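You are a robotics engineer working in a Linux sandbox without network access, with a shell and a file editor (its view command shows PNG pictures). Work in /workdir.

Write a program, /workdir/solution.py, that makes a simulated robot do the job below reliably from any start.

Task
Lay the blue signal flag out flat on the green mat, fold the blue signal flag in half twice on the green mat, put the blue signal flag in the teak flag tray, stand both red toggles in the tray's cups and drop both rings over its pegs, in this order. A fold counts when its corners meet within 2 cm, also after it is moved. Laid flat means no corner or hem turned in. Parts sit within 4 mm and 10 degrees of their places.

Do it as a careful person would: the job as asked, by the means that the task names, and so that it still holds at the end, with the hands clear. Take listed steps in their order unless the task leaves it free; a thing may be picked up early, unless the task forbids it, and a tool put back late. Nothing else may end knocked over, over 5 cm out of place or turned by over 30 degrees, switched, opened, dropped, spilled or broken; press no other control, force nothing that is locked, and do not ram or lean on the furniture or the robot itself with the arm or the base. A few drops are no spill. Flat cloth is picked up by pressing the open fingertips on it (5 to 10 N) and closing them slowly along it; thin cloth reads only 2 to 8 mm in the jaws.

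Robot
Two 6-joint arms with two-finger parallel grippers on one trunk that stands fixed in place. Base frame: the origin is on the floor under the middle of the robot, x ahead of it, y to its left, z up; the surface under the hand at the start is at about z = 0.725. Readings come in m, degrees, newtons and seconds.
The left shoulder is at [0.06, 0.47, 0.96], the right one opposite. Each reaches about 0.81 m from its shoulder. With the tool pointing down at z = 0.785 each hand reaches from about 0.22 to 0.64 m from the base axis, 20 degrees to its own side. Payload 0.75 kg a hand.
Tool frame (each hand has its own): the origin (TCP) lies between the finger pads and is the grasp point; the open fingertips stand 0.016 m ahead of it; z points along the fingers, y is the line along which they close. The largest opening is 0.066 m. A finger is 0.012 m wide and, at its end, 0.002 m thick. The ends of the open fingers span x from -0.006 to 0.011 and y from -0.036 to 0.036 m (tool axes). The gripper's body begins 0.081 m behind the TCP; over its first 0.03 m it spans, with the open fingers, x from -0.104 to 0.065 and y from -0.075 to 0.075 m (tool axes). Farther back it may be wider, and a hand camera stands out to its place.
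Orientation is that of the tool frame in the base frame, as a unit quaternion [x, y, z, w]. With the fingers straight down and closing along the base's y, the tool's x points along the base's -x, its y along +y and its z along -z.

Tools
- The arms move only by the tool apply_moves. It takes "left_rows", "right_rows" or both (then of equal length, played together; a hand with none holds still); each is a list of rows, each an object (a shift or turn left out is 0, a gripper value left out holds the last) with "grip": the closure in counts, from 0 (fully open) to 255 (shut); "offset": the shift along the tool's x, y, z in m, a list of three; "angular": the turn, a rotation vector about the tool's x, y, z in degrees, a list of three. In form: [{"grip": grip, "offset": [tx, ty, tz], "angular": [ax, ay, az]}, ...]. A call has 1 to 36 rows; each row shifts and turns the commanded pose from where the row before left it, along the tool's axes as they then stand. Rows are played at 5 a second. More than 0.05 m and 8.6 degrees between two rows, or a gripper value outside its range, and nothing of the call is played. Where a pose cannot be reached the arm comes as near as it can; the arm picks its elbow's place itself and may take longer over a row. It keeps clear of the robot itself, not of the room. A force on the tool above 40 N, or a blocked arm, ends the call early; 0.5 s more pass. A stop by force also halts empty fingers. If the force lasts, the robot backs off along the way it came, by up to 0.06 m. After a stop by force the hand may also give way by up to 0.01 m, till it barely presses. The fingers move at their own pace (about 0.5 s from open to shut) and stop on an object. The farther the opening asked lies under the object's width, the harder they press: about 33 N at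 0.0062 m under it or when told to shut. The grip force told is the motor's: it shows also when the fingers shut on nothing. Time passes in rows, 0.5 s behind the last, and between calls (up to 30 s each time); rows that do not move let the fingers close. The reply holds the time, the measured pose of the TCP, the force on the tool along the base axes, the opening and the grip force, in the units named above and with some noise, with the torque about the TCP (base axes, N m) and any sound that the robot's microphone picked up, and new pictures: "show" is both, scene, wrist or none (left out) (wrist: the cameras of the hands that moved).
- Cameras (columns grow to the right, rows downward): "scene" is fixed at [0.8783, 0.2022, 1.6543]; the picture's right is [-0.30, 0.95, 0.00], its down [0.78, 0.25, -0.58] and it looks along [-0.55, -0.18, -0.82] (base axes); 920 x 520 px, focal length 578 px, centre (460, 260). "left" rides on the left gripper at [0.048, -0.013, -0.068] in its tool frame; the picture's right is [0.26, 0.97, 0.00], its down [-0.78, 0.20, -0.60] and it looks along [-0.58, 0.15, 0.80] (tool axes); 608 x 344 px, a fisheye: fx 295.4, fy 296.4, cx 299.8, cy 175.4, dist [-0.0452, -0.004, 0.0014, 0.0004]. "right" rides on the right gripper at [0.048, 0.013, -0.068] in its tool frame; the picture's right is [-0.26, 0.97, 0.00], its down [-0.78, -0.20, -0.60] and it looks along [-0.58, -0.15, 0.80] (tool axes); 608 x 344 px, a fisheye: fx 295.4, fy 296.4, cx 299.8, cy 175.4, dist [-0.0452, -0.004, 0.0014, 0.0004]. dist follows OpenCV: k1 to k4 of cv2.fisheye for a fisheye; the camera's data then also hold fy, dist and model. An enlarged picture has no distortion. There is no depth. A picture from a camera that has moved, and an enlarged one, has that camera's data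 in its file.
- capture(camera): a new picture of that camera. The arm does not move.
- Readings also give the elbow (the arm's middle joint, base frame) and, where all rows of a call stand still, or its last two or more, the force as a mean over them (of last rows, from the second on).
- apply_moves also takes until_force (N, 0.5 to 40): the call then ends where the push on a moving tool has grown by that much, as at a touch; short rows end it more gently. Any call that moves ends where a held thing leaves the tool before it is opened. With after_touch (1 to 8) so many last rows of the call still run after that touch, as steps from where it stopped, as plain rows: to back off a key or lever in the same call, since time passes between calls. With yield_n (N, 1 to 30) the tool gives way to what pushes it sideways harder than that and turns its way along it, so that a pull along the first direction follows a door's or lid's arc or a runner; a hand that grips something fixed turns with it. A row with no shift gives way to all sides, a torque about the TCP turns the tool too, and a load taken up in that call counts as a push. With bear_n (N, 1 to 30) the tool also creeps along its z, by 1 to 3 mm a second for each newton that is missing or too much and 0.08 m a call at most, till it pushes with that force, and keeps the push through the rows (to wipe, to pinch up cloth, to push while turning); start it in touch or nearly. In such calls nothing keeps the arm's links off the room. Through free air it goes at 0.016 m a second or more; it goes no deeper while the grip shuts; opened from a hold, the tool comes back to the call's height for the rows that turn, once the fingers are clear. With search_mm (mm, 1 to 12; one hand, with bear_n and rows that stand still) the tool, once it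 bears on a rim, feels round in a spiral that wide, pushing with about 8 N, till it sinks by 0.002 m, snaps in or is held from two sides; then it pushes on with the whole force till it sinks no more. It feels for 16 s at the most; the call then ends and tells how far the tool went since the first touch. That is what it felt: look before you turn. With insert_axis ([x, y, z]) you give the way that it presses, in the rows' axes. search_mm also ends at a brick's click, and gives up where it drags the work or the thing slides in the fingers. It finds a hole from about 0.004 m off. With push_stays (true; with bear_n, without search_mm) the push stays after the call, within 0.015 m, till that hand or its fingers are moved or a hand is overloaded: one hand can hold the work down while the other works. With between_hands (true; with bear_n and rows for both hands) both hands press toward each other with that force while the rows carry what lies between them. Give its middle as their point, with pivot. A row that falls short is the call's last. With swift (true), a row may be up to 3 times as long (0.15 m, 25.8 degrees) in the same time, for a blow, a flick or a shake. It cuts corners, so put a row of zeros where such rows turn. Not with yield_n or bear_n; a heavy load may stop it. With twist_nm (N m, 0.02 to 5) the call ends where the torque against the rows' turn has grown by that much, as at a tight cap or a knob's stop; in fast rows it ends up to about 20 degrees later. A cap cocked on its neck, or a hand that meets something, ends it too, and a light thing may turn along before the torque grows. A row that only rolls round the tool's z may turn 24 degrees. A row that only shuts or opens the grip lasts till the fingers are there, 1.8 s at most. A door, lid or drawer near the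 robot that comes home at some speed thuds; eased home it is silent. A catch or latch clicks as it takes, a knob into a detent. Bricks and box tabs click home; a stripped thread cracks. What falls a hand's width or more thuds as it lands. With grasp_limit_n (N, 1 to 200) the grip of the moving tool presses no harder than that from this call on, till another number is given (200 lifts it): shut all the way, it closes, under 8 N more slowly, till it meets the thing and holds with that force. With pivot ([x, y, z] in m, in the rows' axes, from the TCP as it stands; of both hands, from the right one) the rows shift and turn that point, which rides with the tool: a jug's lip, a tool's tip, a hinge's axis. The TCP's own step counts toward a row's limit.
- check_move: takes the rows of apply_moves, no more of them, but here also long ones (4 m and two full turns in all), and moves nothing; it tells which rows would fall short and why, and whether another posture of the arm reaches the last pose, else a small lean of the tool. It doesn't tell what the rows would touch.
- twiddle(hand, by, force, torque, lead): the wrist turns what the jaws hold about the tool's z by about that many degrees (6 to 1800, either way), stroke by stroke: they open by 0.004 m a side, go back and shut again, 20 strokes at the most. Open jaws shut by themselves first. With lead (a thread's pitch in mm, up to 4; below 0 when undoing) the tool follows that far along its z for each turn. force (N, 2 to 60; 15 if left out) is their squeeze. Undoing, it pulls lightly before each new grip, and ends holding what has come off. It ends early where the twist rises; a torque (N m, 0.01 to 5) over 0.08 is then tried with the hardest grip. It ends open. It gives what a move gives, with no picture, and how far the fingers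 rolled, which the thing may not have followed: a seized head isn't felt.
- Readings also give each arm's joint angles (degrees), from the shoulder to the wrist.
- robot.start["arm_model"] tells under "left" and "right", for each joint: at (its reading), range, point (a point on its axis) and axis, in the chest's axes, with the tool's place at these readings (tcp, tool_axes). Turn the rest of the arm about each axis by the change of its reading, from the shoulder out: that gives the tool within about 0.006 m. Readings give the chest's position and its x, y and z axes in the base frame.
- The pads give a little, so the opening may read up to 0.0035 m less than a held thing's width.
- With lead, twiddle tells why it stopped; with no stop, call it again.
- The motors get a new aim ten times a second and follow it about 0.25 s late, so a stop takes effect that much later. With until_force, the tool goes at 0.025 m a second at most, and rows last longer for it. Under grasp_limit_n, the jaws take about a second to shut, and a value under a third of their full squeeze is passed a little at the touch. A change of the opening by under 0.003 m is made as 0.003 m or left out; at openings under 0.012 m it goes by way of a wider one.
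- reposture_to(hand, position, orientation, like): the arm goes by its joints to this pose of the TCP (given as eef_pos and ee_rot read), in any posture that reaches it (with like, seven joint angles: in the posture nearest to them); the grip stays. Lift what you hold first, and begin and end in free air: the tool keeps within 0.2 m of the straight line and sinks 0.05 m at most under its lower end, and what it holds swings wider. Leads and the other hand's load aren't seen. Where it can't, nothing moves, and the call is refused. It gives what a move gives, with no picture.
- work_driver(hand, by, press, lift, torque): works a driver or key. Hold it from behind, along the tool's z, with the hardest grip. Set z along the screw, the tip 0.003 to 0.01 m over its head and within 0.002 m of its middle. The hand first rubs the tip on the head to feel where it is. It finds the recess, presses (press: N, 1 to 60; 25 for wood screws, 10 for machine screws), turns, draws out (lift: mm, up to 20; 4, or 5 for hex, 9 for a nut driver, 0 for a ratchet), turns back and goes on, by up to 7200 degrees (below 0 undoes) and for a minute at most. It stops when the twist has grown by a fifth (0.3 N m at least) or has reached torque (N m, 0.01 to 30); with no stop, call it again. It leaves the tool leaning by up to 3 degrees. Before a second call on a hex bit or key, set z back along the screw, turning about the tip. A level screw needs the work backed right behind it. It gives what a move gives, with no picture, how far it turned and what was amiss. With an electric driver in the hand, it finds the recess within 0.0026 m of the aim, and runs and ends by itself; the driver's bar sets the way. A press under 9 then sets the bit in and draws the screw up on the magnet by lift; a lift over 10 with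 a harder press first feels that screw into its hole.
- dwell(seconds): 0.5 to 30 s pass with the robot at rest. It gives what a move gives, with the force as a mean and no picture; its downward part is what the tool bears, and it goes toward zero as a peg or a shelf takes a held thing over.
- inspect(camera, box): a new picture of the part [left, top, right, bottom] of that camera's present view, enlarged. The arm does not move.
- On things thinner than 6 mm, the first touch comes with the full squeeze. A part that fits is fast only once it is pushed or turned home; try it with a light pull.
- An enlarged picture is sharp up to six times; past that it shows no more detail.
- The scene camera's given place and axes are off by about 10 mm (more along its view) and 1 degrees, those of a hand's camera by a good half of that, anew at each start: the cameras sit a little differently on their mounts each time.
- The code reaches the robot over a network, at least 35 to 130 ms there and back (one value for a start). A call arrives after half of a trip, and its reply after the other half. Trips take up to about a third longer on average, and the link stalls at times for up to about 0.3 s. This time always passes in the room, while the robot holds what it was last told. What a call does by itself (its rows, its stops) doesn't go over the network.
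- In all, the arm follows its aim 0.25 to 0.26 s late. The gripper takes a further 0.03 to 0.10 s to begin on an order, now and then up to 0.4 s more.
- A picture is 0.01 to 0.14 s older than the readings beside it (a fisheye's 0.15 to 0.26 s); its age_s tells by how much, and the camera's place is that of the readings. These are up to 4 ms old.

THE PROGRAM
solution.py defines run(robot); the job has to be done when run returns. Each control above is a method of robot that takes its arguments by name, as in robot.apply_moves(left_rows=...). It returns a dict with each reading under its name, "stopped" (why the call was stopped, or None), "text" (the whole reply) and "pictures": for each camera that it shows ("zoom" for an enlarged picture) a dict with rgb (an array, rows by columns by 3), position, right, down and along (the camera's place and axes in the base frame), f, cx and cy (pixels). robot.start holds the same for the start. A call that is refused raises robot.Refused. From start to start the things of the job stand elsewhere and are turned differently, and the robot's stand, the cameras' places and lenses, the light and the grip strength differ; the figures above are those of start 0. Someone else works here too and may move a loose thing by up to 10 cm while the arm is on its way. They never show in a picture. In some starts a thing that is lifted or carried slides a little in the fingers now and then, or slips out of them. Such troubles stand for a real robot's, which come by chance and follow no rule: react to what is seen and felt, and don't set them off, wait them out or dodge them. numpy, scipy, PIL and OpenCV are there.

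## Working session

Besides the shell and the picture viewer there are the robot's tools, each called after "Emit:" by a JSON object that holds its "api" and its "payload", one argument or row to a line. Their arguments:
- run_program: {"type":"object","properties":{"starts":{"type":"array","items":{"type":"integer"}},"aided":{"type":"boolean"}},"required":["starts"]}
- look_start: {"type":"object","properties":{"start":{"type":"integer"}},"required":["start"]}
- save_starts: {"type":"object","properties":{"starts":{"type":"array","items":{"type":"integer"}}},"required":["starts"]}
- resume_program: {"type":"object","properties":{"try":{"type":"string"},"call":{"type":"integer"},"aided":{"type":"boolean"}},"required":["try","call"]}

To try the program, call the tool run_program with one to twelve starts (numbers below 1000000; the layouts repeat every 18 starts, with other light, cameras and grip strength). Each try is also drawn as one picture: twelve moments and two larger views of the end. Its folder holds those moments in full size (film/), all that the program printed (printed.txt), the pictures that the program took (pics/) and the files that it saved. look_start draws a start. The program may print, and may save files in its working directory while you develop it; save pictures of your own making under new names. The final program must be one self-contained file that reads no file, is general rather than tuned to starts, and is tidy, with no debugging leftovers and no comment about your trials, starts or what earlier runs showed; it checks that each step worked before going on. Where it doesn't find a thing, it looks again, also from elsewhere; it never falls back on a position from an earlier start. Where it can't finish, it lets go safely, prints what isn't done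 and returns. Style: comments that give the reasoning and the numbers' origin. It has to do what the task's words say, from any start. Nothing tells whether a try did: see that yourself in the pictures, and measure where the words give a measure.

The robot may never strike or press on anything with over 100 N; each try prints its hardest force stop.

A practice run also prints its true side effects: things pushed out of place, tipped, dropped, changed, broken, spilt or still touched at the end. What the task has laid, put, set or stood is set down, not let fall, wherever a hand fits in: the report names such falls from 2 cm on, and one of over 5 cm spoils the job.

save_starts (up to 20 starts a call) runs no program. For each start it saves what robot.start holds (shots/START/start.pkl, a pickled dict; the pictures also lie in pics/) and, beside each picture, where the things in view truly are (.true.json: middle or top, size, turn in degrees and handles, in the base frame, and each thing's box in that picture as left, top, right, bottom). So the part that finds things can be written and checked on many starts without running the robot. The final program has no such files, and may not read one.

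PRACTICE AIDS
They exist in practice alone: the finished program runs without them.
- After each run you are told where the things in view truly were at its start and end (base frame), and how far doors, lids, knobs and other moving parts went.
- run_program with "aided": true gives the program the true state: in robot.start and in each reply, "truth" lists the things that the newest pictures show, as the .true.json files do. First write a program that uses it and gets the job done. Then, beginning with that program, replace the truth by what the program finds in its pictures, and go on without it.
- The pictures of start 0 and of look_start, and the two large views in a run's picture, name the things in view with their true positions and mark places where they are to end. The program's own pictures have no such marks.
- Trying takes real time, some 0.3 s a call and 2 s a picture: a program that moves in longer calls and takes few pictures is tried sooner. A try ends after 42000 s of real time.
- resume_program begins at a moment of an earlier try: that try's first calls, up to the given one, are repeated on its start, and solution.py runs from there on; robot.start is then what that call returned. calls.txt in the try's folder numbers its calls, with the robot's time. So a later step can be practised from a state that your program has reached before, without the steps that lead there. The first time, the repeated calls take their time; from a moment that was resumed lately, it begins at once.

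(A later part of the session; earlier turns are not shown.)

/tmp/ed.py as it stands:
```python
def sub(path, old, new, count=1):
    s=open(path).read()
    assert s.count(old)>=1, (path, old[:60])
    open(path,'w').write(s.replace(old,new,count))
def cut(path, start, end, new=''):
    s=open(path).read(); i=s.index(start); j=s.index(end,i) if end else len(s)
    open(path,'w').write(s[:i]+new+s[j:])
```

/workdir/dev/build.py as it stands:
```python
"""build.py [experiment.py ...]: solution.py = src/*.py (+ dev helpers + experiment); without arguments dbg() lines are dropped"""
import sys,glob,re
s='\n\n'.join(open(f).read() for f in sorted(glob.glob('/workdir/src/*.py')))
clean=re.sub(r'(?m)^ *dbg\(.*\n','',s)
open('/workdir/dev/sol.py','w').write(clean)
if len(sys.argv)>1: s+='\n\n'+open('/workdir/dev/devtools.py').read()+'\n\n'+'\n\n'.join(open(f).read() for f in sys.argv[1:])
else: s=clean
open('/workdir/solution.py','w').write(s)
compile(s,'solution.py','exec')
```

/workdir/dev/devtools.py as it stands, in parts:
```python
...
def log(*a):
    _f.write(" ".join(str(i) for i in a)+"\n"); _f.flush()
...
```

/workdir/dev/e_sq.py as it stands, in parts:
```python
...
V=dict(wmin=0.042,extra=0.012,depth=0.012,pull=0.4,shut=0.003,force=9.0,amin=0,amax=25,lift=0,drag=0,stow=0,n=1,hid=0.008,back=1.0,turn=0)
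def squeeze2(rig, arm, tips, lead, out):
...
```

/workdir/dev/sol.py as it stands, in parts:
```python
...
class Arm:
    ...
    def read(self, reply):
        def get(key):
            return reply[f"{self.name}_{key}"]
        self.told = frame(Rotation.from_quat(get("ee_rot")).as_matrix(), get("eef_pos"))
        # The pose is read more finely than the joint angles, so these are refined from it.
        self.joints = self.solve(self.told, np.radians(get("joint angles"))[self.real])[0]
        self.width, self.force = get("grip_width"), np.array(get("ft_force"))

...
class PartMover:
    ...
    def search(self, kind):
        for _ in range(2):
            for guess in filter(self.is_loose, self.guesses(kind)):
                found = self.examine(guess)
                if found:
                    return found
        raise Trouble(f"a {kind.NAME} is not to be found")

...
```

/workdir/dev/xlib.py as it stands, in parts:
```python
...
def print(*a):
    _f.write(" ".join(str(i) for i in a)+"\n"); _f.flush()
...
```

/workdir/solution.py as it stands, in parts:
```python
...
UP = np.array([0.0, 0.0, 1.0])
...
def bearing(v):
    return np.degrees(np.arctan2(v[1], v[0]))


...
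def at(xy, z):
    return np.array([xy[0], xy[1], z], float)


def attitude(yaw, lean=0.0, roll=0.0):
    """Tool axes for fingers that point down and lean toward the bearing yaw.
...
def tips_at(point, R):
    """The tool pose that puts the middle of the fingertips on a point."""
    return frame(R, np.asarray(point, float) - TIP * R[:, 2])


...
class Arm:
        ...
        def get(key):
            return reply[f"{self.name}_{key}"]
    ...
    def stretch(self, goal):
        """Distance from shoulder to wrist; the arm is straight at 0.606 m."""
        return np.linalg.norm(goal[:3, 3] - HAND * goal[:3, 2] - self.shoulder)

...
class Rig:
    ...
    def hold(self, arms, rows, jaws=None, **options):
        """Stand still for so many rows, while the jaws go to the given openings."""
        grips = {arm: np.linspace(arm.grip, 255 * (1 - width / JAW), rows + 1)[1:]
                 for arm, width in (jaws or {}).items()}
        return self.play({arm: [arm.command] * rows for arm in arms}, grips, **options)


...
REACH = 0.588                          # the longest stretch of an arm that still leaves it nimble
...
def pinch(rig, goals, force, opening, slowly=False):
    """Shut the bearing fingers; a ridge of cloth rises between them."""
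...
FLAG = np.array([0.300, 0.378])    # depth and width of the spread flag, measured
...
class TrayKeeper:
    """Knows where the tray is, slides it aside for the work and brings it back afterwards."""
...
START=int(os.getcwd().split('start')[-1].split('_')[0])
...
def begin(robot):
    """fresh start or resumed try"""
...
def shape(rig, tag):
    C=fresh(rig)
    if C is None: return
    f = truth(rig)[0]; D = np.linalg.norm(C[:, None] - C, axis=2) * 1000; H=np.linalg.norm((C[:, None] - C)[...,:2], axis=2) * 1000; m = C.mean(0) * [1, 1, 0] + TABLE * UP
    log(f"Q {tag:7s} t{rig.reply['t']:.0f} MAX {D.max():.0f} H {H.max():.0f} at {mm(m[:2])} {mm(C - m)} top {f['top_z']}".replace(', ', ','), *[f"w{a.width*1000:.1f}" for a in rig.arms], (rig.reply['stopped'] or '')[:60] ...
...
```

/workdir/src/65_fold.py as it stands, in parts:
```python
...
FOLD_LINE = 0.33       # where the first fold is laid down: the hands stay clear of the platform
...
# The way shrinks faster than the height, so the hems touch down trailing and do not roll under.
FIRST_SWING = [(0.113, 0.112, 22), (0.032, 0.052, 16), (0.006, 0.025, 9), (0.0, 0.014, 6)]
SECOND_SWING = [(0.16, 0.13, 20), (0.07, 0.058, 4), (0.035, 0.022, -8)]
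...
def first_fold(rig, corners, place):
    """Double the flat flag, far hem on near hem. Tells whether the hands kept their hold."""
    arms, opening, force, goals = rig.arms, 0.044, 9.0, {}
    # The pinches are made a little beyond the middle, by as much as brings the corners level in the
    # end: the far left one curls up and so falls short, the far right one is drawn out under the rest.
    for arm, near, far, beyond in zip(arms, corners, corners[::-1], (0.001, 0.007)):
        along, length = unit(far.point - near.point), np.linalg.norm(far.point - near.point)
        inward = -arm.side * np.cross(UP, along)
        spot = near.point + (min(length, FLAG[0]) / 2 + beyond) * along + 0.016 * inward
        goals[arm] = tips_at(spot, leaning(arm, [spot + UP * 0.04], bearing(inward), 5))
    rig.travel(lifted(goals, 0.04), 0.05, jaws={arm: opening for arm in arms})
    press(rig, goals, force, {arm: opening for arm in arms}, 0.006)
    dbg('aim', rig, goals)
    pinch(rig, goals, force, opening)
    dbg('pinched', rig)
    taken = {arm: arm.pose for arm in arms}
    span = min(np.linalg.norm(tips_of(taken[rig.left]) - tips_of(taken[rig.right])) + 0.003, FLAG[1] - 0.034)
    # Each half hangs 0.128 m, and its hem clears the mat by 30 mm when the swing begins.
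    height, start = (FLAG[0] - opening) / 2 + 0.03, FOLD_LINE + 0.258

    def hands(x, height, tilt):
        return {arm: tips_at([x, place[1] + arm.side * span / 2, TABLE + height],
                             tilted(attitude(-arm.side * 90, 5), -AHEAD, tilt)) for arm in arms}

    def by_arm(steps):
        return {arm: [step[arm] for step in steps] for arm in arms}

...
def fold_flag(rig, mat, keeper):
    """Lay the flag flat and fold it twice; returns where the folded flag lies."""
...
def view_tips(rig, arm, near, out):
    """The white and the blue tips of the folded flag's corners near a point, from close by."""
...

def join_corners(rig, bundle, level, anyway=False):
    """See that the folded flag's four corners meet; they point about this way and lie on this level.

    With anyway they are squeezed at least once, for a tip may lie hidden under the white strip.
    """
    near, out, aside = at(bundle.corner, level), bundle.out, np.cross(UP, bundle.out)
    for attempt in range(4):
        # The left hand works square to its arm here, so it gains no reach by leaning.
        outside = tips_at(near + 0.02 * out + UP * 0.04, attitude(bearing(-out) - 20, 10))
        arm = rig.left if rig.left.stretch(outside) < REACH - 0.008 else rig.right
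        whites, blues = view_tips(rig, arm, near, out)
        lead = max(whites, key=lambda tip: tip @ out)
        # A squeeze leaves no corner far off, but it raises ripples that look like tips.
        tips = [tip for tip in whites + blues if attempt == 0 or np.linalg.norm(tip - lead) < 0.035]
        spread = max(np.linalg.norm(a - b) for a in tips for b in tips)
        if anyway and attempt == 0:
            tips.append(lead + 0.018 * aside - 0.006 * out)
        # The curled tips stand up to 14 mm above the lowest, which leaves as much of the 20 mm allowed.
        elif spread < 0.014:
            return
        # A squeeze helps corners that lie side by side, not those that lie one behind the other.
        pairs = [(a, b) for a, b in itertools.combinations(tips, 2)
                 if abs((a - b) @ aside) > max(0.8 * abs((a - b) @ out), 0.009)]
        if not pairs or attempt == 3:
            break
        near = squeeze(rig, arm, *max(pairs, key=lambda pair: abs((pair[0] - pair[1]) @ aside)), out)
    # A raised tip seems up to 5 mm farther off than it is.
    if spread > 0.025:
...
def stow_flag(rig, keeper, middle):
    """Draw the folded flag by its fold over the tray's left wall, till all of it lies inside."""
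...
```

```bash
cd /workdir; cat > /tmp/kw.py <<'E'
import glob,re,sys,json,numpy as np
rows=[]
for f in sorted(sum((glob.glob(f'runs/{r}_start*/log.txt') for r in sys.argv[1:]),[])):
    t=open(f).read()
    m=re.search(r'P FOLD1.*L short/in/z \[(-?\d+), (-?\d+)\].*R \[(-?\d+), (-?\d+)\].* at (\[.*?\]) (\[.*?\])',t)
    k=re.search(r'K (\w) t\d+ w (\S+) off (\S+) zero \S+ at (\[.*?\]) true (\S+) C (\[\[.*\]\])',t)
    if not(m and k): continue
    c0,c1,p=(np.array(json.loads(x)) for x in (m[5],m[6],k[4])); C=np.array(json.loads(k[6]))
    a=re.findall(r'aim2 \w \[\s*(\S+)\s+(\S+)\s+(\S+)\s*\] (\S+) vs truth y (\S+) yaw (\S+)',t[m.end():k.start()])[-1]
    sh=(int(m[2])-int(m[4]))/4     # lower middle minus mean of all corners
    pre=sh-int(a[4]); post=(c0[1]+c1[1])/2-p[1]
    R=np.linalg.norm(C[:,:2],axis=1)
    rows.append((float(k[2]),f[5:17],k[1],'lower mid - fingers: pre',pre,'post',post,'upper pre',pre-2*sh,'aim err y',a[1],'yaw',a[5],'radii',R.round().astype(int).tolist(),'rot',C[[0,3],0].mean()-C[[1,2],0].mean()))
for r in sorted(rows): print(*r)
E
python3 /tmp/kw.py 057 058; grep -h -E '^(VAR|K |Q FOLD2)' runs/05[56]_start*/log.txt | head; ls runs/055_start235 | head -30
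```

```text
1.6 057_start248 r lower mid - fingers: pre 4.0 post 7.0 upper pre -2.0 aim err y -1.8 yaw 0.9 radii [172, 165, 164, 161] rot -10.5
1.8 057_start246 l lower mid - fingers: pre 0.0 post 1.5 upper pre -2.0 aim err y -1.4 yaw 0.3 radii [170, 167, 168, 166] rot 11.0
1.8 057_start249 r lower mid - fingers: pre 0.75 post 1.5 upper pre -4.75 aim err y 0.6 yaw -0.6 radii [158, 166, 169, 151] rot -9.0
1.8 058_start253 r lower mid - fingers: pre 2.5 post 4.0 upper pre -2.5 aim err y 0.4 yaw 0.7 radii [168, 168, 163, 156] rot -5.0
1.8 058_start256 r lower mid - fingers: pre 8.25 post 6.5 upper pre -2.25 aim err y -0. yaw 1.0 radii [172, 156, 160, 157] rot 8.5
1.9 057_start239 r lower mid - fingers: pre 7.25 post 8.0 upper pre -1.25 aim err y -1.3 yaw -0.1 radii [171, 160, 165, 162] rot 10.0
1.9 058_start254 l lower mid - fingers: pre 0.25 post -1.5 upper pre -4.25 aim err y 0.6 yaw 0.4 radii [160, 168, 169, 147] rot 19.5
1.9 058_start257 r lower mid - fingers: pre 5.75 post 5.0 upper pre -1.75 aim err y 0.5 yaw 0.5 radii [173, 157, 162, 162] rot 23.0
1.9 058_start258 r lower mid - fingers: pre 1.75 post 5.5 upper pre -3.75 aim err y 0.9 yaw 0.5 radii [161, 168, 168, 149] rot 1.5
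1.9 058_start260 r lower mid - fingers: pre 0.25 post -0.5 upper pre -4.25 aim err y -0. yaw 0.9 radii [159, 166, 166, 148] rot 18.0
2.0 057_start235 r lower mid - fingers: pre -6.5 post 5.5 upper pre -9.5 aim err y -1.1 yaw -0.8 radii [156, 169, 169, 147] rot -11.0
2.0 057_start251 r lower mid - fingers: pre 12.0 post 13.0 upper pre -2.0 aim err y -0.4 yaw 0.5 radii [170, 136, 161, 162] rot 0.5
2.0 058_start262 r lower mid - fingers: pre 10.25 post 18.0 upper pre -6.25 aim err y -3.7 yaw 1.7 radii [159, 140, 164, 144] rot 11.0
2.1 057_start236 l lower mid - fingers: pre 0.75 post -5.5 upper pre -2.75 aim err y 2. yaw -0.2 radii [165, 166, 167, 158] rot 14.5
2.1 058_start252 r lower mid - fingers: pre 2.0 post 1.5 upper pre -4.0 aim err y 1.3 yaw 0.2 radii [165, 166, 169, 157] rot -3.0
2.1 058_start255 r lower mid - fingers: pre 2.0 post -0.5 upper pre -4.0 aim err y 1.7 yaw -0.2 radii [158, 164, 166, 149] rot 0.0
2.1 058_start263 l lower mid - fingers: pre -1.75 post 0.5 upper pre -4.25 aim err y 0.1 yaw -0.6 radii [167, 172, 171, 163] rot -6.5
2.2 057_start241 l lower mid - fingers: pre 4.0 post 2.0 upper pre -4.0 aim err y 1.6 yaw -0.4 radii [168, 159, 165, 156] rot 7.0
2.2 057_start243 l lower mid - fingers: pre 6.0 post 4.5 upper pre -2.0 aim err y -0.4 yaw 0.5 radii [166, 157, 157, 153] rot -6.5
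2.2 057_start244 r lower mid - fingers: pre -3.25 post -1.5 upper pre -4.75 aim err y 0.9 yaw -0.5 radii [157, 170, 170, 148] rot 22.0
2.2 057_start245 l lower mid - fingers: pre 1.0 post 0.5 upper pre 1.0 aim err y -1. yaw 0.0 radii [169, 161, 159, 163] rot -6.5
2.2 058_start259 l lower mid - fingers: pre 1.75 post 1.0 upper pre -3.75 aim err y -0.2 yaw -0.6 radii [162, 164, 168, 154] rot -8.0
2.4 058_start261 l lower mid - fingers: pre 5.5 post 7.5 upper pre -3.5 aim err y -1.6 yaw -0.6 radii [165, 157, 164, 153] rot -21.5
2.5 057_start237 r lower mid - fingers: pre -4.0 post -0.5 upper pre -6.0 aim err y -0.2 yaw 0.6 radii [158, 170, 169, 149] rot 7.0
calls.txt
film
film.png
log.txt
pics
printed.txt
solution.py
```

```bash
cd /workdir; cat > /tmp/f1.py <<'E'
import glob,re,sys,json,numpy as np
rows=[]
for f in sorted(sum((glob.glob(f'runs/{r}_start*/log.txt') for r in sys.argv[1:]),[])):
    t=open(f).read()
    m=re.search(r'P FOLD1.*L short/in/z \[(-?\d+), (-?\d+)\].*R \[(-?\d+), (-?\d+)\]',t)
    if not m: continue
    h=t[:m.start()]
    p=re.findall(r'PINCH l w(\S+) d (\[.*?\]) r w(\S+) d (\[.*?\])',h)[-1]
    i=h.rindex('PINCH'); a=re.findall(r'aim l\[\s*(\S+)\s+(\S+)\s+(\S+?)\s*\] r\[\s*(\S+)\s+(\S+)\s+(\S+?)\s*\]',h[:i])[-1]
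    C=np.array(json.loads(re.findall(r'flat=True.*C (\[\[.*?\]\])',h)[-1]))
    ex=re.findall(r'V exact (.*)',h)[-1]
    dl,dr=json.loads(p[1]),json.loads(p[3])
    rows.append([dl[0]-dl[1],int(m[1]),float(a[0]),dr[0]-dr[1],int(m[3]),float(a[3])])
    print(f[5:17],'L pinch',dl[0]-dl[1],'short',m[1],'aim',a[0],'len',C[3,0]-C[0,0],'sum',sum(dl),'w',p[0],'| R pinch',dr[0]-dr[1],'short',m[3],'aim',a[3],'len',C[2,0]-C[1,0],'sum',sum(dr),'w',p[2],ex.replace(', ',','))
R=np.array(rows); np.set_printoptions(precision=2,suppress=True); print(R.mean(0),R.std(0)); print(np.corrcoef(R.T))
E
python3 /tmp/f1.py 054 057 058
```

```text
054_start235 L pinch 7 short -1 aim -1. len 299 sum 245 w 2.0 | R pinch 11 short -3 aim -2.4 len 300 sum 245 w 2.7 [-1,-2] [0,1] [2,0] [-1,5]
054_start236 L pinch 0 short -4 aim 0.9 len 291 sum 248 w 2.1 | R pinch 11 short -3 aim -0.1 len 299 sum 241 w 1.9 [1,0] [1,0] [3,2] [-3,6]
054_start237 L pinch 6 short 3 aim -0.1 len 299 sum 242 w 1.7 | R pinch 15 short -6 aim -0.2 len 299 sum 239 w 1.7 [-1,-1] [1,1] [4,0] [1,6]
054_start239 L pinch 12 short 2 aim 1.3 len 298 sum 244 w 1.6 | R pinch 9 short 2 aim 0.8 len 298 sum 243 w 2.9 [1,1] [-2,1] [0,-1] [0,5]
054_start241 L pinch 12 short -3 aim 1.6 len 299 sum 246 w 1.8 | R pinch 4 short -2 aim 0.3 len 300 sum 240 w 1.8 [2,1] [-3,2] [-1,-1] [2,3]
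054_start243 L pinch 11 short -2 aim 0.4 len 299 sum 245 w 1.6 | R pinch 12 short -2 aim -0.7 len 299 sum 238 w 1.6 [1,-1] [0,1] [1,0] [-3,5]
054_start244 L pinch 14 short 4 aim 0.7 len 298 sum 246 w 2.0 | R pinch 7 short -3 aim 0.8 len 300 sum 239 w 1.5 [0,-1] [-3,3] [0,-1] [1,5]
054_start245 L pinch 22 short 20 aim 1.4 len 295 sum 244 w 1.9 | R pinch 2 short 4 aim 1.2 len 297 sum 248 w 2.2 [0,0] [-3,2] [-1,-2] [15,3]
054_start246 L pinch 26 short 29 aim 0.1 len 296 sum 236 w 1.8 | R pinch 15 short -2 aim -0.2 len 298 sum 243 w 1.8 [-3,-3] [0,1] [3,0] [18,6]
054_start248 L pinch 5 short 5 aim -0.5 len 299 sum 245 w 1.9 | R pinch 13 short -4 aim -0. len 299 sum 239 w 1.8 [-1,-2] [2,0] [3,1] [-3,5]
054_start251 L pinch 12 short 5 aim 1.8 len 300 sum 246 w 2.0 | R pinch 2 short -5 aim 0.9 len 299 sum 242 w 1.7 [1,1] [-3,3] [0,-1] [0,4]
057_start235 L pinch 5 short 5 aim -1.4 len 298 sum 243 w 1.5 | R pinch 18 short -1 aim -1.3 len 299 sum 252 w 2.0 [0,-2] [0,0] [2,0] [-1,6]
057_start236 L pinch 7 short 2 aim 0.7 len 299 sum 241 w 1.9 | R pinch 13 short -1 aim 1.7 len 299 sum 243 w 1.7 [-1,-2] [0,0] [3,1] [-1,8]
057_start237 L pinch 9 short 3 aim 0.4 len 300 sum 243 w 1.7 | R pinch 17 short 1 aim 2.5 len 300 sum 251 w 1.7 [0,-1] [1,1] [2,0] [0,5]
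057_start239 L pinch 5 short -5 aim -0. len 298 sum 243 w 2.6 | R pinch 18 short 6 aim -1. len 300 sum 250 w 2.2 [1,0] [0,2] [1,0] [1,6]
057_start241 L pinch -4 short -7 aim 1.6 len 291 sum 230 w 1.6 | R pinch 11 short -3 aim -1.4 len 300 sum 231 w 1.8 [0,1] [-2,2] [0,-1] [-1,3]
057_start243 L pinch 11 short 4 aim 1.9 len 299 sum 245 w 1.9 | R pinch 14 short 11 aim 1.7 len 300 sum 250 w 1.9 [2,-1] [1,2] [3,1] [-1,5]
057_start244 L pinch 8 short -3 aim 0.9 len 299 sum 236 w 2.0 | R pinch 13 short 0 aim -1.4 len 299 sum 235 w 1.5 [0,0] [-3,2] [0,0] [2,4]
057_start245 L pinch 15 short 5 aim 1.3 len 299 sum 245 w 1.9 | R pinch 8 short -4 aim 1.4 len 299 sum 242 w 1.9 [1,0] [-2,2] [0,-1] [3,4]
057_start246 L pinch 6 short -3 aim -1.2 len 298 sum 242 w 1.8 | R pinch 14 short -4 aim 1.1 len 299 sum 238 w 1.6 [-2,-2] [0,0] [3,1] [0,7]
057_start248 L pinch 3 short 6 aim 2.7 len 299 sum 245 w 2.2 | R pinch 19 short 7 aim 1.9 len 298 sum 249 w 1.6 [-2,-2] [0,1] [3,1] [-3,6]
057_start249 L pinch 6 short -6 aim -0.5 len 298 sum 224 w 1.8 | R pinch 4 short -3 aim 0.5 len 298 sum 238 w 1.8 [0,-1] [-1,3] [1,0] [2,4]
057_start251 L pinch 6 short -1 aim 0.9 len 299 sum 238 w 1.7 | R pinch 18 short -16 aim 0. len 299 sum 250 w 2.0 [0,0] [-2,3] [1,-1] [0,3]
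058_start252 L pinch 7 short -4 aim 1.4 len 295 sum 241 w 1.6 | R pinch 24 short 3 aim -0.9 len 300 sum 250 w 1.6 [-1,-1] [2,1] [3,2] [18,7]
058_start253 L pinch 7 short 14 aim 1.6 len 299 sum 245 w 1.6 | R pinch 16 short 14 aim 1.4 len 300 sum 250 w 1.9 [-1,-2] [1,0] [2,0] [-2,4]
058_start254 L pinch 9 short 3 aim 1.2 len 297 sum 243 w 1.9 | R pinch 14 short 1 aim 0.6 len 299 sum 246 w 1.9 [0,-2] [0,1] [3,2] [-1,5]
058_start255 L pinch 2 short -7 aim -1.8 len 299 sum 234 w 1.9 | R pinch 15 short -3 aim -0.7 len 299 sum 245 w 1.7 [-2,-1] [0,1] [3,0] [-1,5]
058_start256 L pinch -6 short -5 aim -0.1 len 298 sum 232 w 2.0 | R pinch 18 short 9 aim 0.4 len 299 sum 254 w 1.5 [0,-1] [0,2] [2,2] [-4,6]
058_start257 L pinch -2 short -2 aim 0.2 len 299 sum 234 w 1.9 | R pinch 12 short 4 aim -0.9 len 299 sum 250 w 1.5 [-2,0] [-1,2] [2,-1] [1,5]
058_start258 L pinch 9 short 4 aim 1. len 299 sum 239 w 1.9 | R pinch 11 short 7 aim -0.8 len 299 sum 251 w 1.9 [0,0] [1,1] [3,-2] [1,5]
058_start259 L pinch 2 short -4 aim -1. len 297 sum 234 w 1.5 | R pinch 13 short -1 aim 0.3 len 300 sum 251 w 1.9 [1,1] [-3,4] [-1,-1] [-2,3]
058_start260 L pinch 7 short 6 aim 1.6 len 297 sum 243 w 1.7 | R pinch 13 short 7 aim -0.3 len 300 sum 251 w 1.9 [-1,-1] [1,0] [3,0] [0,5]
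058_start261 L pinch -11 short -8 aim -0.6 len 298 sum 245 w 2.4 | R pinch 17 short 0 aim 0.1 len 297 sum 249 w 2.0 [-2,-1] [-3,0] [2,0] [-5,7]
058_start262 L pinch 10 short 6 aim 1.4 len 299 sum 244 w 2.0 | R pinch 16 short -2 aim 3.2 len 300 sum 248 w 2.0 [0,-1] [-1,1] [1,-1] [0,5]
058_start263 L pinch 11 short -4 aim -0.2 len 298 sum 245 w 2.1 | R pinch 6 short -1 aim -0.8 len 297 sum 236 w 1.6 [2,1] [-5,4] [0,-1] [5,5]
[ 7.11  1.63  0.53 12.66  0.2   0.22] [6.91 7.53 1.06 4.97 5.52 1.2 ]
[[ 1.    0.72  0.28 -0.4  -0.07  0.24]
 [ 0.72  1.    0.31 -0.1   0.2   0.33]
 [ 0.28  0.31  1.   -0.13  0.31  0.41]
 [-0.4  -0.1  -0.13  1.    0.2  -0.04]
 [-0.07  0.2   0.31  0.2   1.    0.15]
 [ 0.24  0.33  0.41 -0.04  0.15  1.  ]]
```

```bash
cd /workdir; cat > /tmp/e3.py <<'E'
exec(open('/tmp/ed.py').read())
F='src/65_fold.py'
sub(F,"(0.001, 0.007)):","(0.002, 0.005)):")
sub(F,"    pinch(rig, goals, force, opening)\n","    pinch(rig, goals, force, opening, slowly=True)\n")
sub(F,"FIRST_SWING = [(0.113, 0.112, 22),","FIRST_SWING = [(0.113, 0.115, 22),")
sub(F,"(FLAG[0] - opening) / 2 + 0.03, FOLD_LINE","(FLAG[0] - opening) / 2 + 0.033, FOLD_LINE")
sub(F,"clears the mat by 30 mm","clears the mat by 33 mm")
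s=open('dev/e_sq.py').read()
s=s[:s.index('def join_corners')]+'''def join_corners(rig, bundle, level, anyway=False):
    near, out = at(bundle.corner, level), bundle.out
    V.update(VAR(anyway)); log('VAR',VAR(anyway))
    for attempt in range(3):
        outside = tips_at(near + (0.02+V['drag']) * out + UP * 0.04, attitude(bearing(-out) - 20, 10))
        arm = rig.left if rig.left.stretch(outside) < REACH - 0.008 and not V.get('right') else rig.right
        whites, blues = view_tips(rig, arm, near, out)
        lead = max(whites, key=lambda tip: tip @ out)
        tips = [tip for tip in whites + blues if attempt == 0 or np.linalg.norm(tip - lead) < 0.035]
        if attempt==2 or attempt and np.ptp(np.array(tips)@np.cross(UP,out))<0.016: break
        near=squeeze2(rig,arm,tips,lead,out); V.update(drag=0,lift=0)
def VAR(mat): return dict(drag=0.035,lift=0.035) if mat and START%2 else dict(drag=0,lift=0)
@guarded
def run(robot):
    rig,mat=begin(robot)
    keeper=TrayKeeper(rig)
    middle=fold_flag(rig,mat,keeper)
    stow_flag(rig,keeper,middle)
    rig.hold(rig.arms,8,show='scene'); shape(rig,'END')
'''
open('dev/e_sq2.py','w').write(s)
E
python3 /tmp/e3.py; python3 dev/build.py dev/e_sq2.py && python3 dev/lint.py solution.py
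```

```text
(no output)
```

Emit:
{"api": "run_program", "payload": {
  "starts": [252,253,254,255,256,257,258,259,260,261,262,263],
  "aided": true
}}

```text
start 252: the program ran to its end; ended at 189 s after 136 calls; force stops 0; side effects: none; picture: runs/060_start252/film.png
truly, at the start (base frame, m): blue signal flag middle [0.416, 0.02, 0.732], its own corners [[0.277, 0.141, 0.725], [0.268, -0.113, 0.736], [0.568, -0.105, 0.725], [0.572, 0.09, 0.727]], 63% lying open; green mat top [0.415, 0.005, 0.725], turned -90.0 degrees; teak flag tray inside top [0.408, -0.359, 0.731], turned -66.0 degrees; teak flag tray middle [0.385, -0.369, 0.741], turned -66.0 degrees; flag toggle middle [0.268, 0.445, 0.747], turned 27.0 degrees; halyard ring middle [0.282, 0.4, 0.735], turned -65.0 degrees; flag toggle middle [0.329, 0.341, 0.756], turned -42.0 degrees; halyard ring middle [0.374, 0.336, 0.737], turned -177.0 degrees; toggle board middle [0.314, 0.325, 0.733], turned -98.0 degrees
truly, at the end (base frame, m): blue signal flag middle [0.457, -0.473, 0.739], its own corners [[0.476, -0.379, 0.756], [0.481, -0.406, 0.735], [0.507, -0.407, 0.736], [0.473, -0.383, 0.748]], 16% lying open; green mat top [0.415, 0.005, 0.725], turned -90.0 degrees; teak flag tray inside top [0.441, -0.441, 0.731], turned -67.0 degrees; teak flag tray middle [0.418, -0.451, 0.741], turned -67.0 degrees; flag toggle middle [0.268, 0.445, 0.747], turned 27.0 degrees; halyard ring middle [0.282, 0.4, 0.735], turned -65.0 degrees; flag toggle middle [0.329, 0.341, 0.756], turned -42.0 degrees; halyard ring middle [0.374, 0.336, 0.737], turned -177.0 degrees; toggle board middle [0.314, 0.325, 0.733], turned -98.0 degrees; teak scrubbing brush middle [0.895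, -0.365, 0.745], turned -97.0 degrees

start 253: the program ran to its end; ended at 206 s after 153 calls; force stops 0; side effects: none; picture: runs/060_start253/film.png
truly, at the start (base frame, m): blue signal flag middle [0.466, -0.03, 0.732], its own corners [[0.327, 0.091, 0.725], [0.318, -0.163, 0.736], [0.618, -0.155, 0.725], [0.622, 0.04, 0.727]], 63% lying open; green mat top [0.465, -0.045, 0.725], turned -90.0 degrees; teak flag tray inside top [0.512, -0.373, 0.731], turned -96.0 degrees; teak flag tray middle [0.487, -0.371, 0.741], turned -96.0 degrees; flag toggle middle [0.302, 0.32, 0.734], turned 84.0 degrees; halyard ring middle [0.382, 0.382, 0.728], turned -20.0 degrees; flag toggle middle [0.498, 0.3, 0.734], turned -92.0 degrees; halyard ring middle [0.351, 0.215, 0.737], turned 100.0 degrees; toggle board middle [0.394, 0.277, 0.733], turned -94.0 degrees
truly, at the end (base frame, m): blue signal flag middle [0.526, -0.462, 0.739], its own corners [[0.573, -0.385, 0.737], [0.57, -0.398, 0.733], [0.578, -0.404, 0.733], [0.572, -0.388, 0.74]], 16% lying open; green mat top [0.465, -0.045, 0.725], turned -90.0 degrees; teak flag tray inside top [0.514, -0.446, 0.731], turned -96.0 degrees; teak flag tray middle [0.489, -0.444, 0.741], turned -96.0 degrees; flag toggle middle [0.302, 0.32, 0.734], turned 84.0 degrees; halyard ring middle [0.382, 0.382, 0.728], turned -20.0 degrees; flag toggle middle [0.498, 0.3, 0.734], turned -92.0 degrees; halyard ring middle [0.351, 0.215, 0.737], turned 100.0 degrees; toggle board middle [0.394, 0.277, 0.733], turned -94.0 degrees; teak scrubbing brush middle [0.945, -0.415, 0.745], turned -97.0 degrees; winch grease tin middle [0.95, -0.58, 0.745], turned -70.0 degrees

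start 254: the program ran to its end; ended at 214 s after 151 calls; force stops 0; side effects: none; picture: runs/060_start254/film.png
truly, at the start (base frame, m): blue signal flag middle [0.416, 0.07, 0.732], its own corners [[0.277, 0.191, 0.725], [0.268, -0.063, 0.736], [0.568, -0.055, 0.725], [0.572, 0.14, 0.727]], 63% lying open; green mat top [0.415, 0.055, 0.725], turned -90.0 degrees; teak flag tray inside top [0.47, -0.278, 0.731], turned -106.0 degrees; teak flag tray middle [0.446, -0.271, 0.741], turned -106.0 degrees; flag toggle middle [0.272, 0.475, 0.747], turned -56.0 degrees; halyard ring middle [0.261, 0.421, 0.728], turned -168.0 degrees; flag toggle middle [0.381, 0.326, 0.756], turned -105.0 degrees; halyard ring middle [0.289, 0.363, 0.737], turned -153.0 degrees; toggle board middle [0.35, 0.385, 0.733], turned -90.0 degrees
truly, at the end (base frame, m): blue signal flag middle [0.488, -0.424, 0.738], its own corners [[0.552, -0.376, 0.75], [0.545, -0.379, 0.732], [0.549, -0.381, 0.731], [0.547, -0.377, 0.75]], 13% lying open; green mat top [0.415, 0.055, 0.725], turned -90.0 degrees; teak flag tray inside top [0.472, -0.403, 0.731], turned -102.0 degrees; teak flag tray middle [0.447, -0.398, 0.741], turned -102.0 degrees; flag toggle middle [0.272, 0.475, 0.747], turned -56.0 degrees; halyard ring middle [0.261, 0.421, 0.728], turned -168.0 degrees; flag toggle middle [0.381, 0.326, 0.756], turned -105.0 degrees; halyard ring middle [0.289, 0.363, 0.737], turned -153.0 degrees; toggle board middle [0.35, 0.385, 0.733], turned -90.0 degrees; teak scrubbing brush middle [0.895, -0.315, 0.745], turned -97.0 degrees; winch grease tin middle [0.9, -0.48, 0.745], turned -70.0 degrees

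start 255: the program ran to its end; ended at 157 s after 121 calls; force stops 0; side effects: none; picture: runs/060_start255/film.png
truly, at the start (base frame, m): blue signal flag middle [0.416, -0.03, 0.732], its own corners [[0.277, 0.091, 0.725], [0.268, -0.163, 0.736], [0.568, -0.155, 0.725], [0.572, 0.04, 0.727]], 63% lying open; green mat top [0.415, -0.045, 0.725], turned -90.0 degrees; teak flag tray inside top [0.394, -0.436, 0.731], turned -101.0 degrees; teak flag tray middle [0.369, -0.431, 0.741], turned -101.0 degrees; flag toggle middle [0.297, 0.31, 0.734], turned -86.0 degrees; halyard ring middle [0.353, 0.386, 0.728], turned -95.0 degrees; flag toggle middle [0.429, 0.309, 0.756], turned 125.0 degrees; halyard ring middle [0.327, 0.241, 0.737], turned 90.0 degrees; toggle board middle [0.389, 0.27, 0.733], turned -91.0 degrees
truly, at the end (base frame, m): blue signal flag middle [0.453, -0.46, 0.739], its own corners [[0.522, -0.42, 0.735], [0.513, -0.416, 0.734], [0.516, -0.412, 0.733], [0.521, -0.42, 0.745]], 14% lying open; green mat top [0.415, -0.045, 0.725], turned -90.0 degrees; teak flag tray inside top [0.436, -0.465, 0.731], turned -100.0 degrees; teak flag tray middle [0.412, -0.461, 0.741], turned -100.0 degrees; flag toggle middle [0.297, 0.31, 0.734], turned -86.0 degrees; halyard ring middle [0.353, 0.386, 0.728], turned -95.0 degrees; flag toggle middle [0.429, 0.309, 0.756], turned 125.0 degrees; halyard ring middle [0.327, 0.241, 0.737], turned 90.0 degrees; toggle board middle [0.389, 0.27, 0.733], turned -91.0 degrees; teak scrubbing brush middle [0.895, -0.415, 0.745], turned -97.0 degrees; winch grease tin middle [0.9, -0.58, 0.745], turned -70.0 degrees

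start 256: the program ran to its end; ended at 194 s after 144 calls; force stops 0; side effects: none; picture: runs/060_start256/film.png
truly, at the start (base frame, m): blue signal flag middle [0.416, -0.03, 0.732], its own corners [[0.277, 0.091, 0.725], [0.268, -0.163, 0.736], [0.568, -0.155, 0.725], [0.572, 0.04, 0.727]], 63% lying open; green mat top [0.415, -0.045, 0.725], turned -90.0 degrees; teak flag tray inside top [0.422, -0.342, 0.731], turned -88.0 degrees; teak flag tray middle [0.397, -0.343, 0.741], turned -88.0 degrees; flag toggle middle [0.364, 0.338, 0.756], turned -177.0 degrees; halyard ring middle [0.373, 0.386, 0.728], turned -152.0 degrees; flag toggle middle [0.33, 0.276, 0.756], turned 63.0 degrees; halyard ring middle [0.31, 0.213, 0.737], turned 137.0 degrees; toggle board middle [0.345, 0.278, 0.733], turned -84.0 degrees
truly, at the end (base frame, m): blue signal flag middle [0.436, -0.453, 0.741], its own corners [[0.476, -0.395, 0.752], [0.474, -0.4, 0.734], [0.476, -0.403, 0.732], [0.459, -0.409, 0.747]], 11% lying open; green mat top [0.415, -0.045, 0.725], turned -90.0 degrees; teak flag tray inside top [0.426, -0.434, 0.731], turned -88.0 degrees; teak flag tray middle [0.401, -0.435, 0.741], turned -88.0 degrees; flag toggle middle [0.364, 0.338, 0.756], turned -177.0 degrees; halyard ring middle [0.373, 0.386, 0.728], turned -152.0 degrees; flag toggle middle [0.33, 0.276, 0.756], turned 63.0 degrees; halyard ring middle [0.31, 0.213, 0.737], turned 137.0 degrees; toggle board middle [0.345, 0.278, 0.733], turned -84.0 degrees; teak scrubbing brush middle [0.895, -0.415, 0.745], turned -97.0 degrees

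start 257: the program ran to its end; ended at 198 s after 152 calls; force stops 0; side effects: none; picture: runs/060_start257/film.png
truly, at the start (base frame, m): blue signal flag middle [0.416, -0.03, 0.732], its own corners [[0.277, 0.091, 0.725], [0.268, -0.163, 0.736], [0.568, -0.155, 0.725], [0.572, 0.04, 0.727]], 63% lying open; green mat top [0.415, -0.045, 0.725], turned -90.0 degrees; teak flag tray inside top [0.41, -0.312, 0.731], turned -85.0 degrees; teak flag tray middle [0.385, -0.314, 0.741], turned -85.0 degrees; flag toggle middle [0.276, 0.396, 0.747], turned 141.0 degrees; halyard ring middle [0.334, 0.378, 0.728], turned -102.0 degrees; flag toggle middle [0.368, 0.281, 0.756], turned 175.0 degrees; halyard ring middle [0.416, 0.356, 0.734], turned -18.0 degrees; toggle board middle [0.35, 0.285, 0.733], turned -90.0 degrees
truly, at the end (base frame, m): blue signal flag middle [0.444, -0.457, 0.737], its own corners [[0.485, -0.392, 0.745], [0.497, -0.393, 0.731], [0.498, -0.404, 0.731], [0.49, -0.406, 0.737]], 15% lying open; green mat top [0.415, -0.045, 0.725], turned -90.0 degrees; teak flag tray inside top [0.413, -0.436, 0.731], turned -86.0 degrees; teak flag tray middle [0.388, -0.437, 0.741], turned -86.0 degrees; flag toggle middle [0.276, 0.396, 0.747], turned 141.0 degrees; halyard ring middle [0.334, 0.378, 0.728], turned -102.0 degrees; flag toggle middle [0.368, 0.281, 0.756], turned 175.0 degrees; halyard ring middle [0.416, 0.356, 0.734], turned -18.0 degrees; toggle board middle [0.35, 0.285, 0.733], turned -90.0 degrees; teak scrubbing brush middle [0.895, -0.415, 0.745], turned -97.0 degrees; winch grease tin middle [0.9, -0.58, 0.745], turned -70.0 degrees

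start 258: the program ran to its end; ended at 180 s after 134 calls; force stops 0; side effects: none; picture: runs/060_start258/film.png
truly, at the start (base frame, m): blue signal flag middle [0.416, -0.03, 0.732], its own corners [[0.277, 0.091, 0.725], [0.268, -0.163, 0.736], [0.568, -0.155, 0.725], [0.572, 0.04, 0.727]], 63% lying open; green mat top [0.415, -0.045, 0.725], turned -90.0 degrees; teak flag tray inside top [0.438, -0.355, 0.731], turned -107.0 degrees; teak flag tray middle [0.414, -0.348, 0.741], turned -107.0 degrees; flag toggle middle [0.255, 0.336, 0.734], turned 96.0 degrees; halyard ring middle [0.384, 0.367, 0.728], turned 154.0 degrees; flag toggle middle [0.446, 0.286, 0.734], turned 96.0 degrees; halyard ring middle [0.39, 0.223, 0.737], turned 133.0 degrees; toggle board middle [0.35, 0.285, 0.733], turned -90.0 degrees
truly, at the end (base frame, m): blue signal flag middle [0.449, -0.496, 0.739], its own corners [[0.527, -0.454, 0.731], [0.519, -0.454, 0.732], [0.516, -0.455, 0.732], [0.519, -0.458, 0.74]], 14% lying open; green mat top [0.415, -0.045, 0.725], turned -90.0 degrees; teak flag tray inside top [0.44, -0.475, 0.731], turned -107.0 degrees; teak flag tray middle [0.416, -0.468, 0.741], turned -107.0 degrees; flag toggle middle [0.255, 0.336, 0.734], turned 96.0 degrees; halyard ring middle [0.384, 0.367, 0.728], turned 154.0 degrees; flag toggle middle [0.446, 0.286, 0.734], turned 96.0 degrees; halyard ring middle [0.39, 0.223, 0.737], turned 133.0 degrees; toggle board middle [0.35, 0.285, 0.733], turned -90.0 degrees; teak scrubbing brush middle [0.895, -0.415, 0.745], turned -97.0 degrees; winch grease tin middle [0.9, -0.58, 0.745], turned -70.0 degrees

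start 259: the program ran to its end; ended at 202 s after 140 calls; force stops 0; side effects: none; picture: runs/060_start259/film.png
truly, at the start (base frame, m): blue signal flag middle [0.416, 0.07, 0.733], its own corners [[0.277, 0.192, 0.725], [0.267, -0.061, 0.735], [0.565, -0.05, 0.743], [0.572, 0.14, 0.727]], 62% lying open; green mat top [0.415, 0.055, 0.725], turned -90.0 degrees; teak flag tray inside top [0.468, -0.207, 0.731], turned -70.0 degrees; teak flag tray middle [0.445, -0.216, 0.741], turned -70.0 degrees; flag toggle middle [0.323, 0.516, 0.747], turned -12.0 degrees; halyard ring middle [0.268, 0.481, 0.728], turned -68.0 degrees; flag toggle middle [0.355, 0.326, 0.756], turned 142.0 degrees; halyard ring middle [0.403, 0.383, 0.737], turned -159.0 degrees; toggle board middle [0.352, 0.358, 0.733], turned -88.0 degrees
truly, at the end (base frame, m): blue signal flag middle [0.484, -0.372, 0.738], its own corners [[0.52, -0.287, 0.741], [0.526, -0.291, 0.733], [0.519, -0.286, 0.732], [0.513, -0.296, 0.744]], 17% lying open; green mat top [0.415, 0.055, 0.725], turned -90.0 degrees; teak flag tray inside top [0.475, -0.349, 0.731], turned -67.0 degrees; teak flag tray middle [0.452, -0.359, 0.741], turned -67.0 degrees; flag toggle middle [0.323, 0.516, 0.747], turned -12.0 degrees; halyard ring middle [0.268, 0.481, 0.728], turned -68.0 degrees; flag toggle middle [0.355, 0.326, 0.756], turned 142.0 degrees; halyard ring middle [0.403, 0.383, 0.737], turned -159.0 degrees; toggle board middle [0.352, 0.358, 0.733], turned -88.0 degrees; teak scrubbing brush middle [0.895, -0.315, 0.745], turned -97.0 degrees

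start 260: the program ran to its end; ended at 192 s after 153 calls; force stops 0; side effects: none; picture: runs/060_start260/film.png
truly, at the start (base frame, m): blue signal flag middle [0.416, -0.03, 0.732], its own corners [[0.277, 0.091, 0.725], [0.268, -0.163, 0.736], [0.568, -0.155, 0.725], [0.572, 0.04, 0.727]], 63% lying open; green mat top [0.415, -0.045, 0.725], turned -90.0 degrees; teak flag tray inside top [0.459, -0.347, 0.731], turned -100.0 degrees; teak flag tray middle [0.434, -0.343, 0.741], turned -100.0 degrees; flag toggle middle [0.34, 0.346, 0.756], turned -167.0 degrees; halyard ring middle [0.254, 0.368, 0.728], turned -29.0 degrees; flag toggle middle [0.36, 0.224, 0.756], turned -50.0 degrees; halyard ring middle [0.286, 0.218, 0.735], turned -90.0 degrees; toggle board middle [0.35, 0.285, 0.733], turned -90.0 degrees
truly, at the end (base frame, m): blue signal flag middle [0.486, -0.466, 0.738], its own corners [[0.552, -0.412, 0.746], [0.54, -0.424, 0.731], [0.555, -0.444, 0.731], [0.546, -0.411, 0.748]], 16% lying open; green mat top [0.415, -0.045, 0.725], turned -90.0 degrees; teak flag tray inside top [0.456, -0.46, 0.731], turned -100.0 degrees; teak flag tray middle [0.432, -0.456, 0.741], turned -100.0 degrees; flag toggle middle [0.34, 0.346, 0.756], turned -167.0 degrees; halyard ring middle [0.254, 0.368, 0.728], turned -29.0 degrees; flag toggle middle [0.36, 0.224, 0.756], turned -50.0 degrees; halyard ring middle [0.286, 0.218, 0.735], turned -90.0 degrees; toggle board middle [0.35, 0.285, 0.733], turned -90.0 degrees; teak scrubbing brush middle [0.895, -0.415, 0.745], turned -97.0 degrees; winch grease tin middle [0.9, -0.58, 0.745], turned -70.0 degrees

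start 261: the program ran to its end; ended at 205 s after 157 calls; force stops 0; side effects: none; picture: runs/060_start261/film.png
truly, at the start (base frame, m): blue signal flag middle [0.416, 0.07, 0.732], its own corners [[0.277, 0.191, 0.725], [0.268, -0.063, 0.736], [0.568, -0.055, 0.725], [0.572, 0.14, 0.727]], 63% lying open; green mat top [0.415, 0.055, 0.725], turned -90.0 degrees; teak flag tray inside top [0.438, -0.302, 0.731], turned -63.0 degrees; teak flag tray middle [0.416, -0.314, 0.741], turned -63.0 degrees; flag toggle middle [0.254, 0.485, 0.747], turned -100.0 degrees; halyard ring middle [0.353, 0.441, 0.737], turned 67.0 degrees; flag toggle middle [0.252, 0.315, 0.734], turned 90.0 degrees; halyard ring middle [0.341, 0.323, 0.737], turned -137.0 degrees; toggle board middle [0.343, 0.381, 0.733], turned -84.0 degrees
truly, at the end (base frame, m): blue signal flag middle [0.477, -0.377, 0.739], its own corners [[0.48, -0.322, 0.747], [0.474, -0.309, 0.734], [0.48, -0.307, 0.736], [0.471, -0.311, 0.748]], 11% lying open; green mat top [0.415, 0.055, 0.725], turned -90.0 degrees; teak flag tray inside top [0.442, -0.391, 0.731], turned -64.0 degrees; teak flag tray middle [0.42, -0.402, 0.741], turned -64.0 degrees; flag toggle middle [0.254, 0.485, 0.747], turned -100.0 degrees; halyard ring middle [0.353, 0.441, 0.737], turned 67.0 degrees; flag toggle middle [0.252, 0.315, 0.734], turned 90.0 degrees; halyard ring middle [0.341, 0.323, 0.737], turned -137.0 degrees; toggle board middle [0.343, 0.381, 0.733], turned -84.0 degrees; teak scrubbing brush middle [0.895, -0.315, 0.745], turned -97.0 degrees

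start 262: the program ran to its end; ended at 183 s after 137 calls; force stops 0; side effects: none; picture: runs/060_start262/film.png
truly, at the start (base frame, m): blue signal flag middle [0.416, -0.03, 0.732], its own corners [[0.277, 0.091, 0.725], [0.268, -0.163, 0.736], [0.568, -0.155, 0.725], [0.572, 0.04, 0.727]], 63% lying open; green mat top [0.415, -0.045, 0.725], turned -90.0 degrees; teak flag tray inside top [0.389, -0.426, 0.731], turned -88.0 degrees; teak flag tray middle [0.364, -0.427, 0.741], turned -88.0 degrees; flag toggle middle [0.379, 0.378, 0.747], turned 138.0 degrees; halyard ring middle [0.304, 0.405, 0.728], turned 136.0 degrees; flag toggle middle [0.424, 0.211, 0.756], turned 82.0 degrees; halyard ring middle [0.333, 0.211, 0.744], turned -73.0 degrees; toggle board middle [0.354, 0.251, 0.733], turned -73.0 degrees
truly, at the end (base frame, m): blue signal flag middle [0.437, -0.442, 0.74], its own corners [[0.489, -0.369, 0.737], [0.493, -0.374, 0.736], [0.495, -0.372, 0.736], [0.486, -0.375, 0.739]], 16% lying open; green mat top [0.415, -0.045, 0.725], turned -90.0 degrees; teak flag tray middle [0.392, -0.438, 0.741], turned -87.0 degrees; flag toggle middle [0.379, 0.378, 0.747], turned 138.0 degrees; halyard ring middle [0.304, 0.405, 0.728], turned 136.0 degrees; flag toggle middle [0.424, 0.211, 0.756], turned 82.0 degrees; halyard ring middle [0.333, 0.211, 0.744], turned -73.0 degrees; toggle board middle [0.354, 0.251, 0.733], turned -73.0 degrees; teak scrubbing brush middle [0.895, -0.415, 0.745], turned -97.0 degrees

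start 263: the program ran to its end; ended at 204 s after 136 calls; force stops 0; side effects: none; picture: runs/060_start263/film.png
truly, at the start (base frame, m): blue signal flag middle [0.416, 0.07, 0.732], its own corners [[0.277, 0.191, 0.725], [0.268, -0.063, 0.736], [0.568, -0.055, 0.725], [0.572, 0.14, 0.727]], 63% lying open; green mat top [0.415, 0.055, 0.725], turned -90.0 degrees; teak flag tray inside top [0.442, -0.31, 0.731], turned -82.0 degrees; teak flag tray middle [0.417, -0.313, 0.741], turned -82.0 degrees; flag toggle middle [0.313, 0.499, 0.747], turned -75.0 degrees; halyard ring middle [0.26, 0.478, 0.728], turned -14.0 degrees; flag toggle middle [0.401, 0.323, 0.756], turned 74.0 degrees; halyard ring middle [0.28, 0.316, 0.734], turned 148.0 degrees; toggle board middle [0.351, 0.381, 0.733], turned -91.0 degrees
truly, at the end (base frame, m): blue signal flag middle [0.413, 0.037, 0.728], its own corners [[0.353, 0.177, 0.734], [0.26, -0.08, 0.737], [0.475, -0.161, 0.728], [0.503, 0.149, 0.755]], 52% lying open; green mat top [0.415, 0.055, 0.725], turned -90.0 degrees; teak flag tray inside top [0.446, -0.369, 0.731], turned -82.0 degrees; teak flag tray middle [0.422, -0.373, 0.741], turned -82.0 degrees; flag toggle middle [0.313, 0.499, 0.747], turned -75.0 degrees; halyard ring middle [0.26, 0.478, 0.728], turned -14.0 degrees; flag toggle middle [0.401, 0.323, 0.756], turned 74.0 degrees; halyard ring middle [0.28, 0.316, 0.734], turned 148.0 degrees; toggle board middle [0.351, 0.381, 0.733], turned -91.0 degrees
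TROUBLE the flag does not lie flat
```

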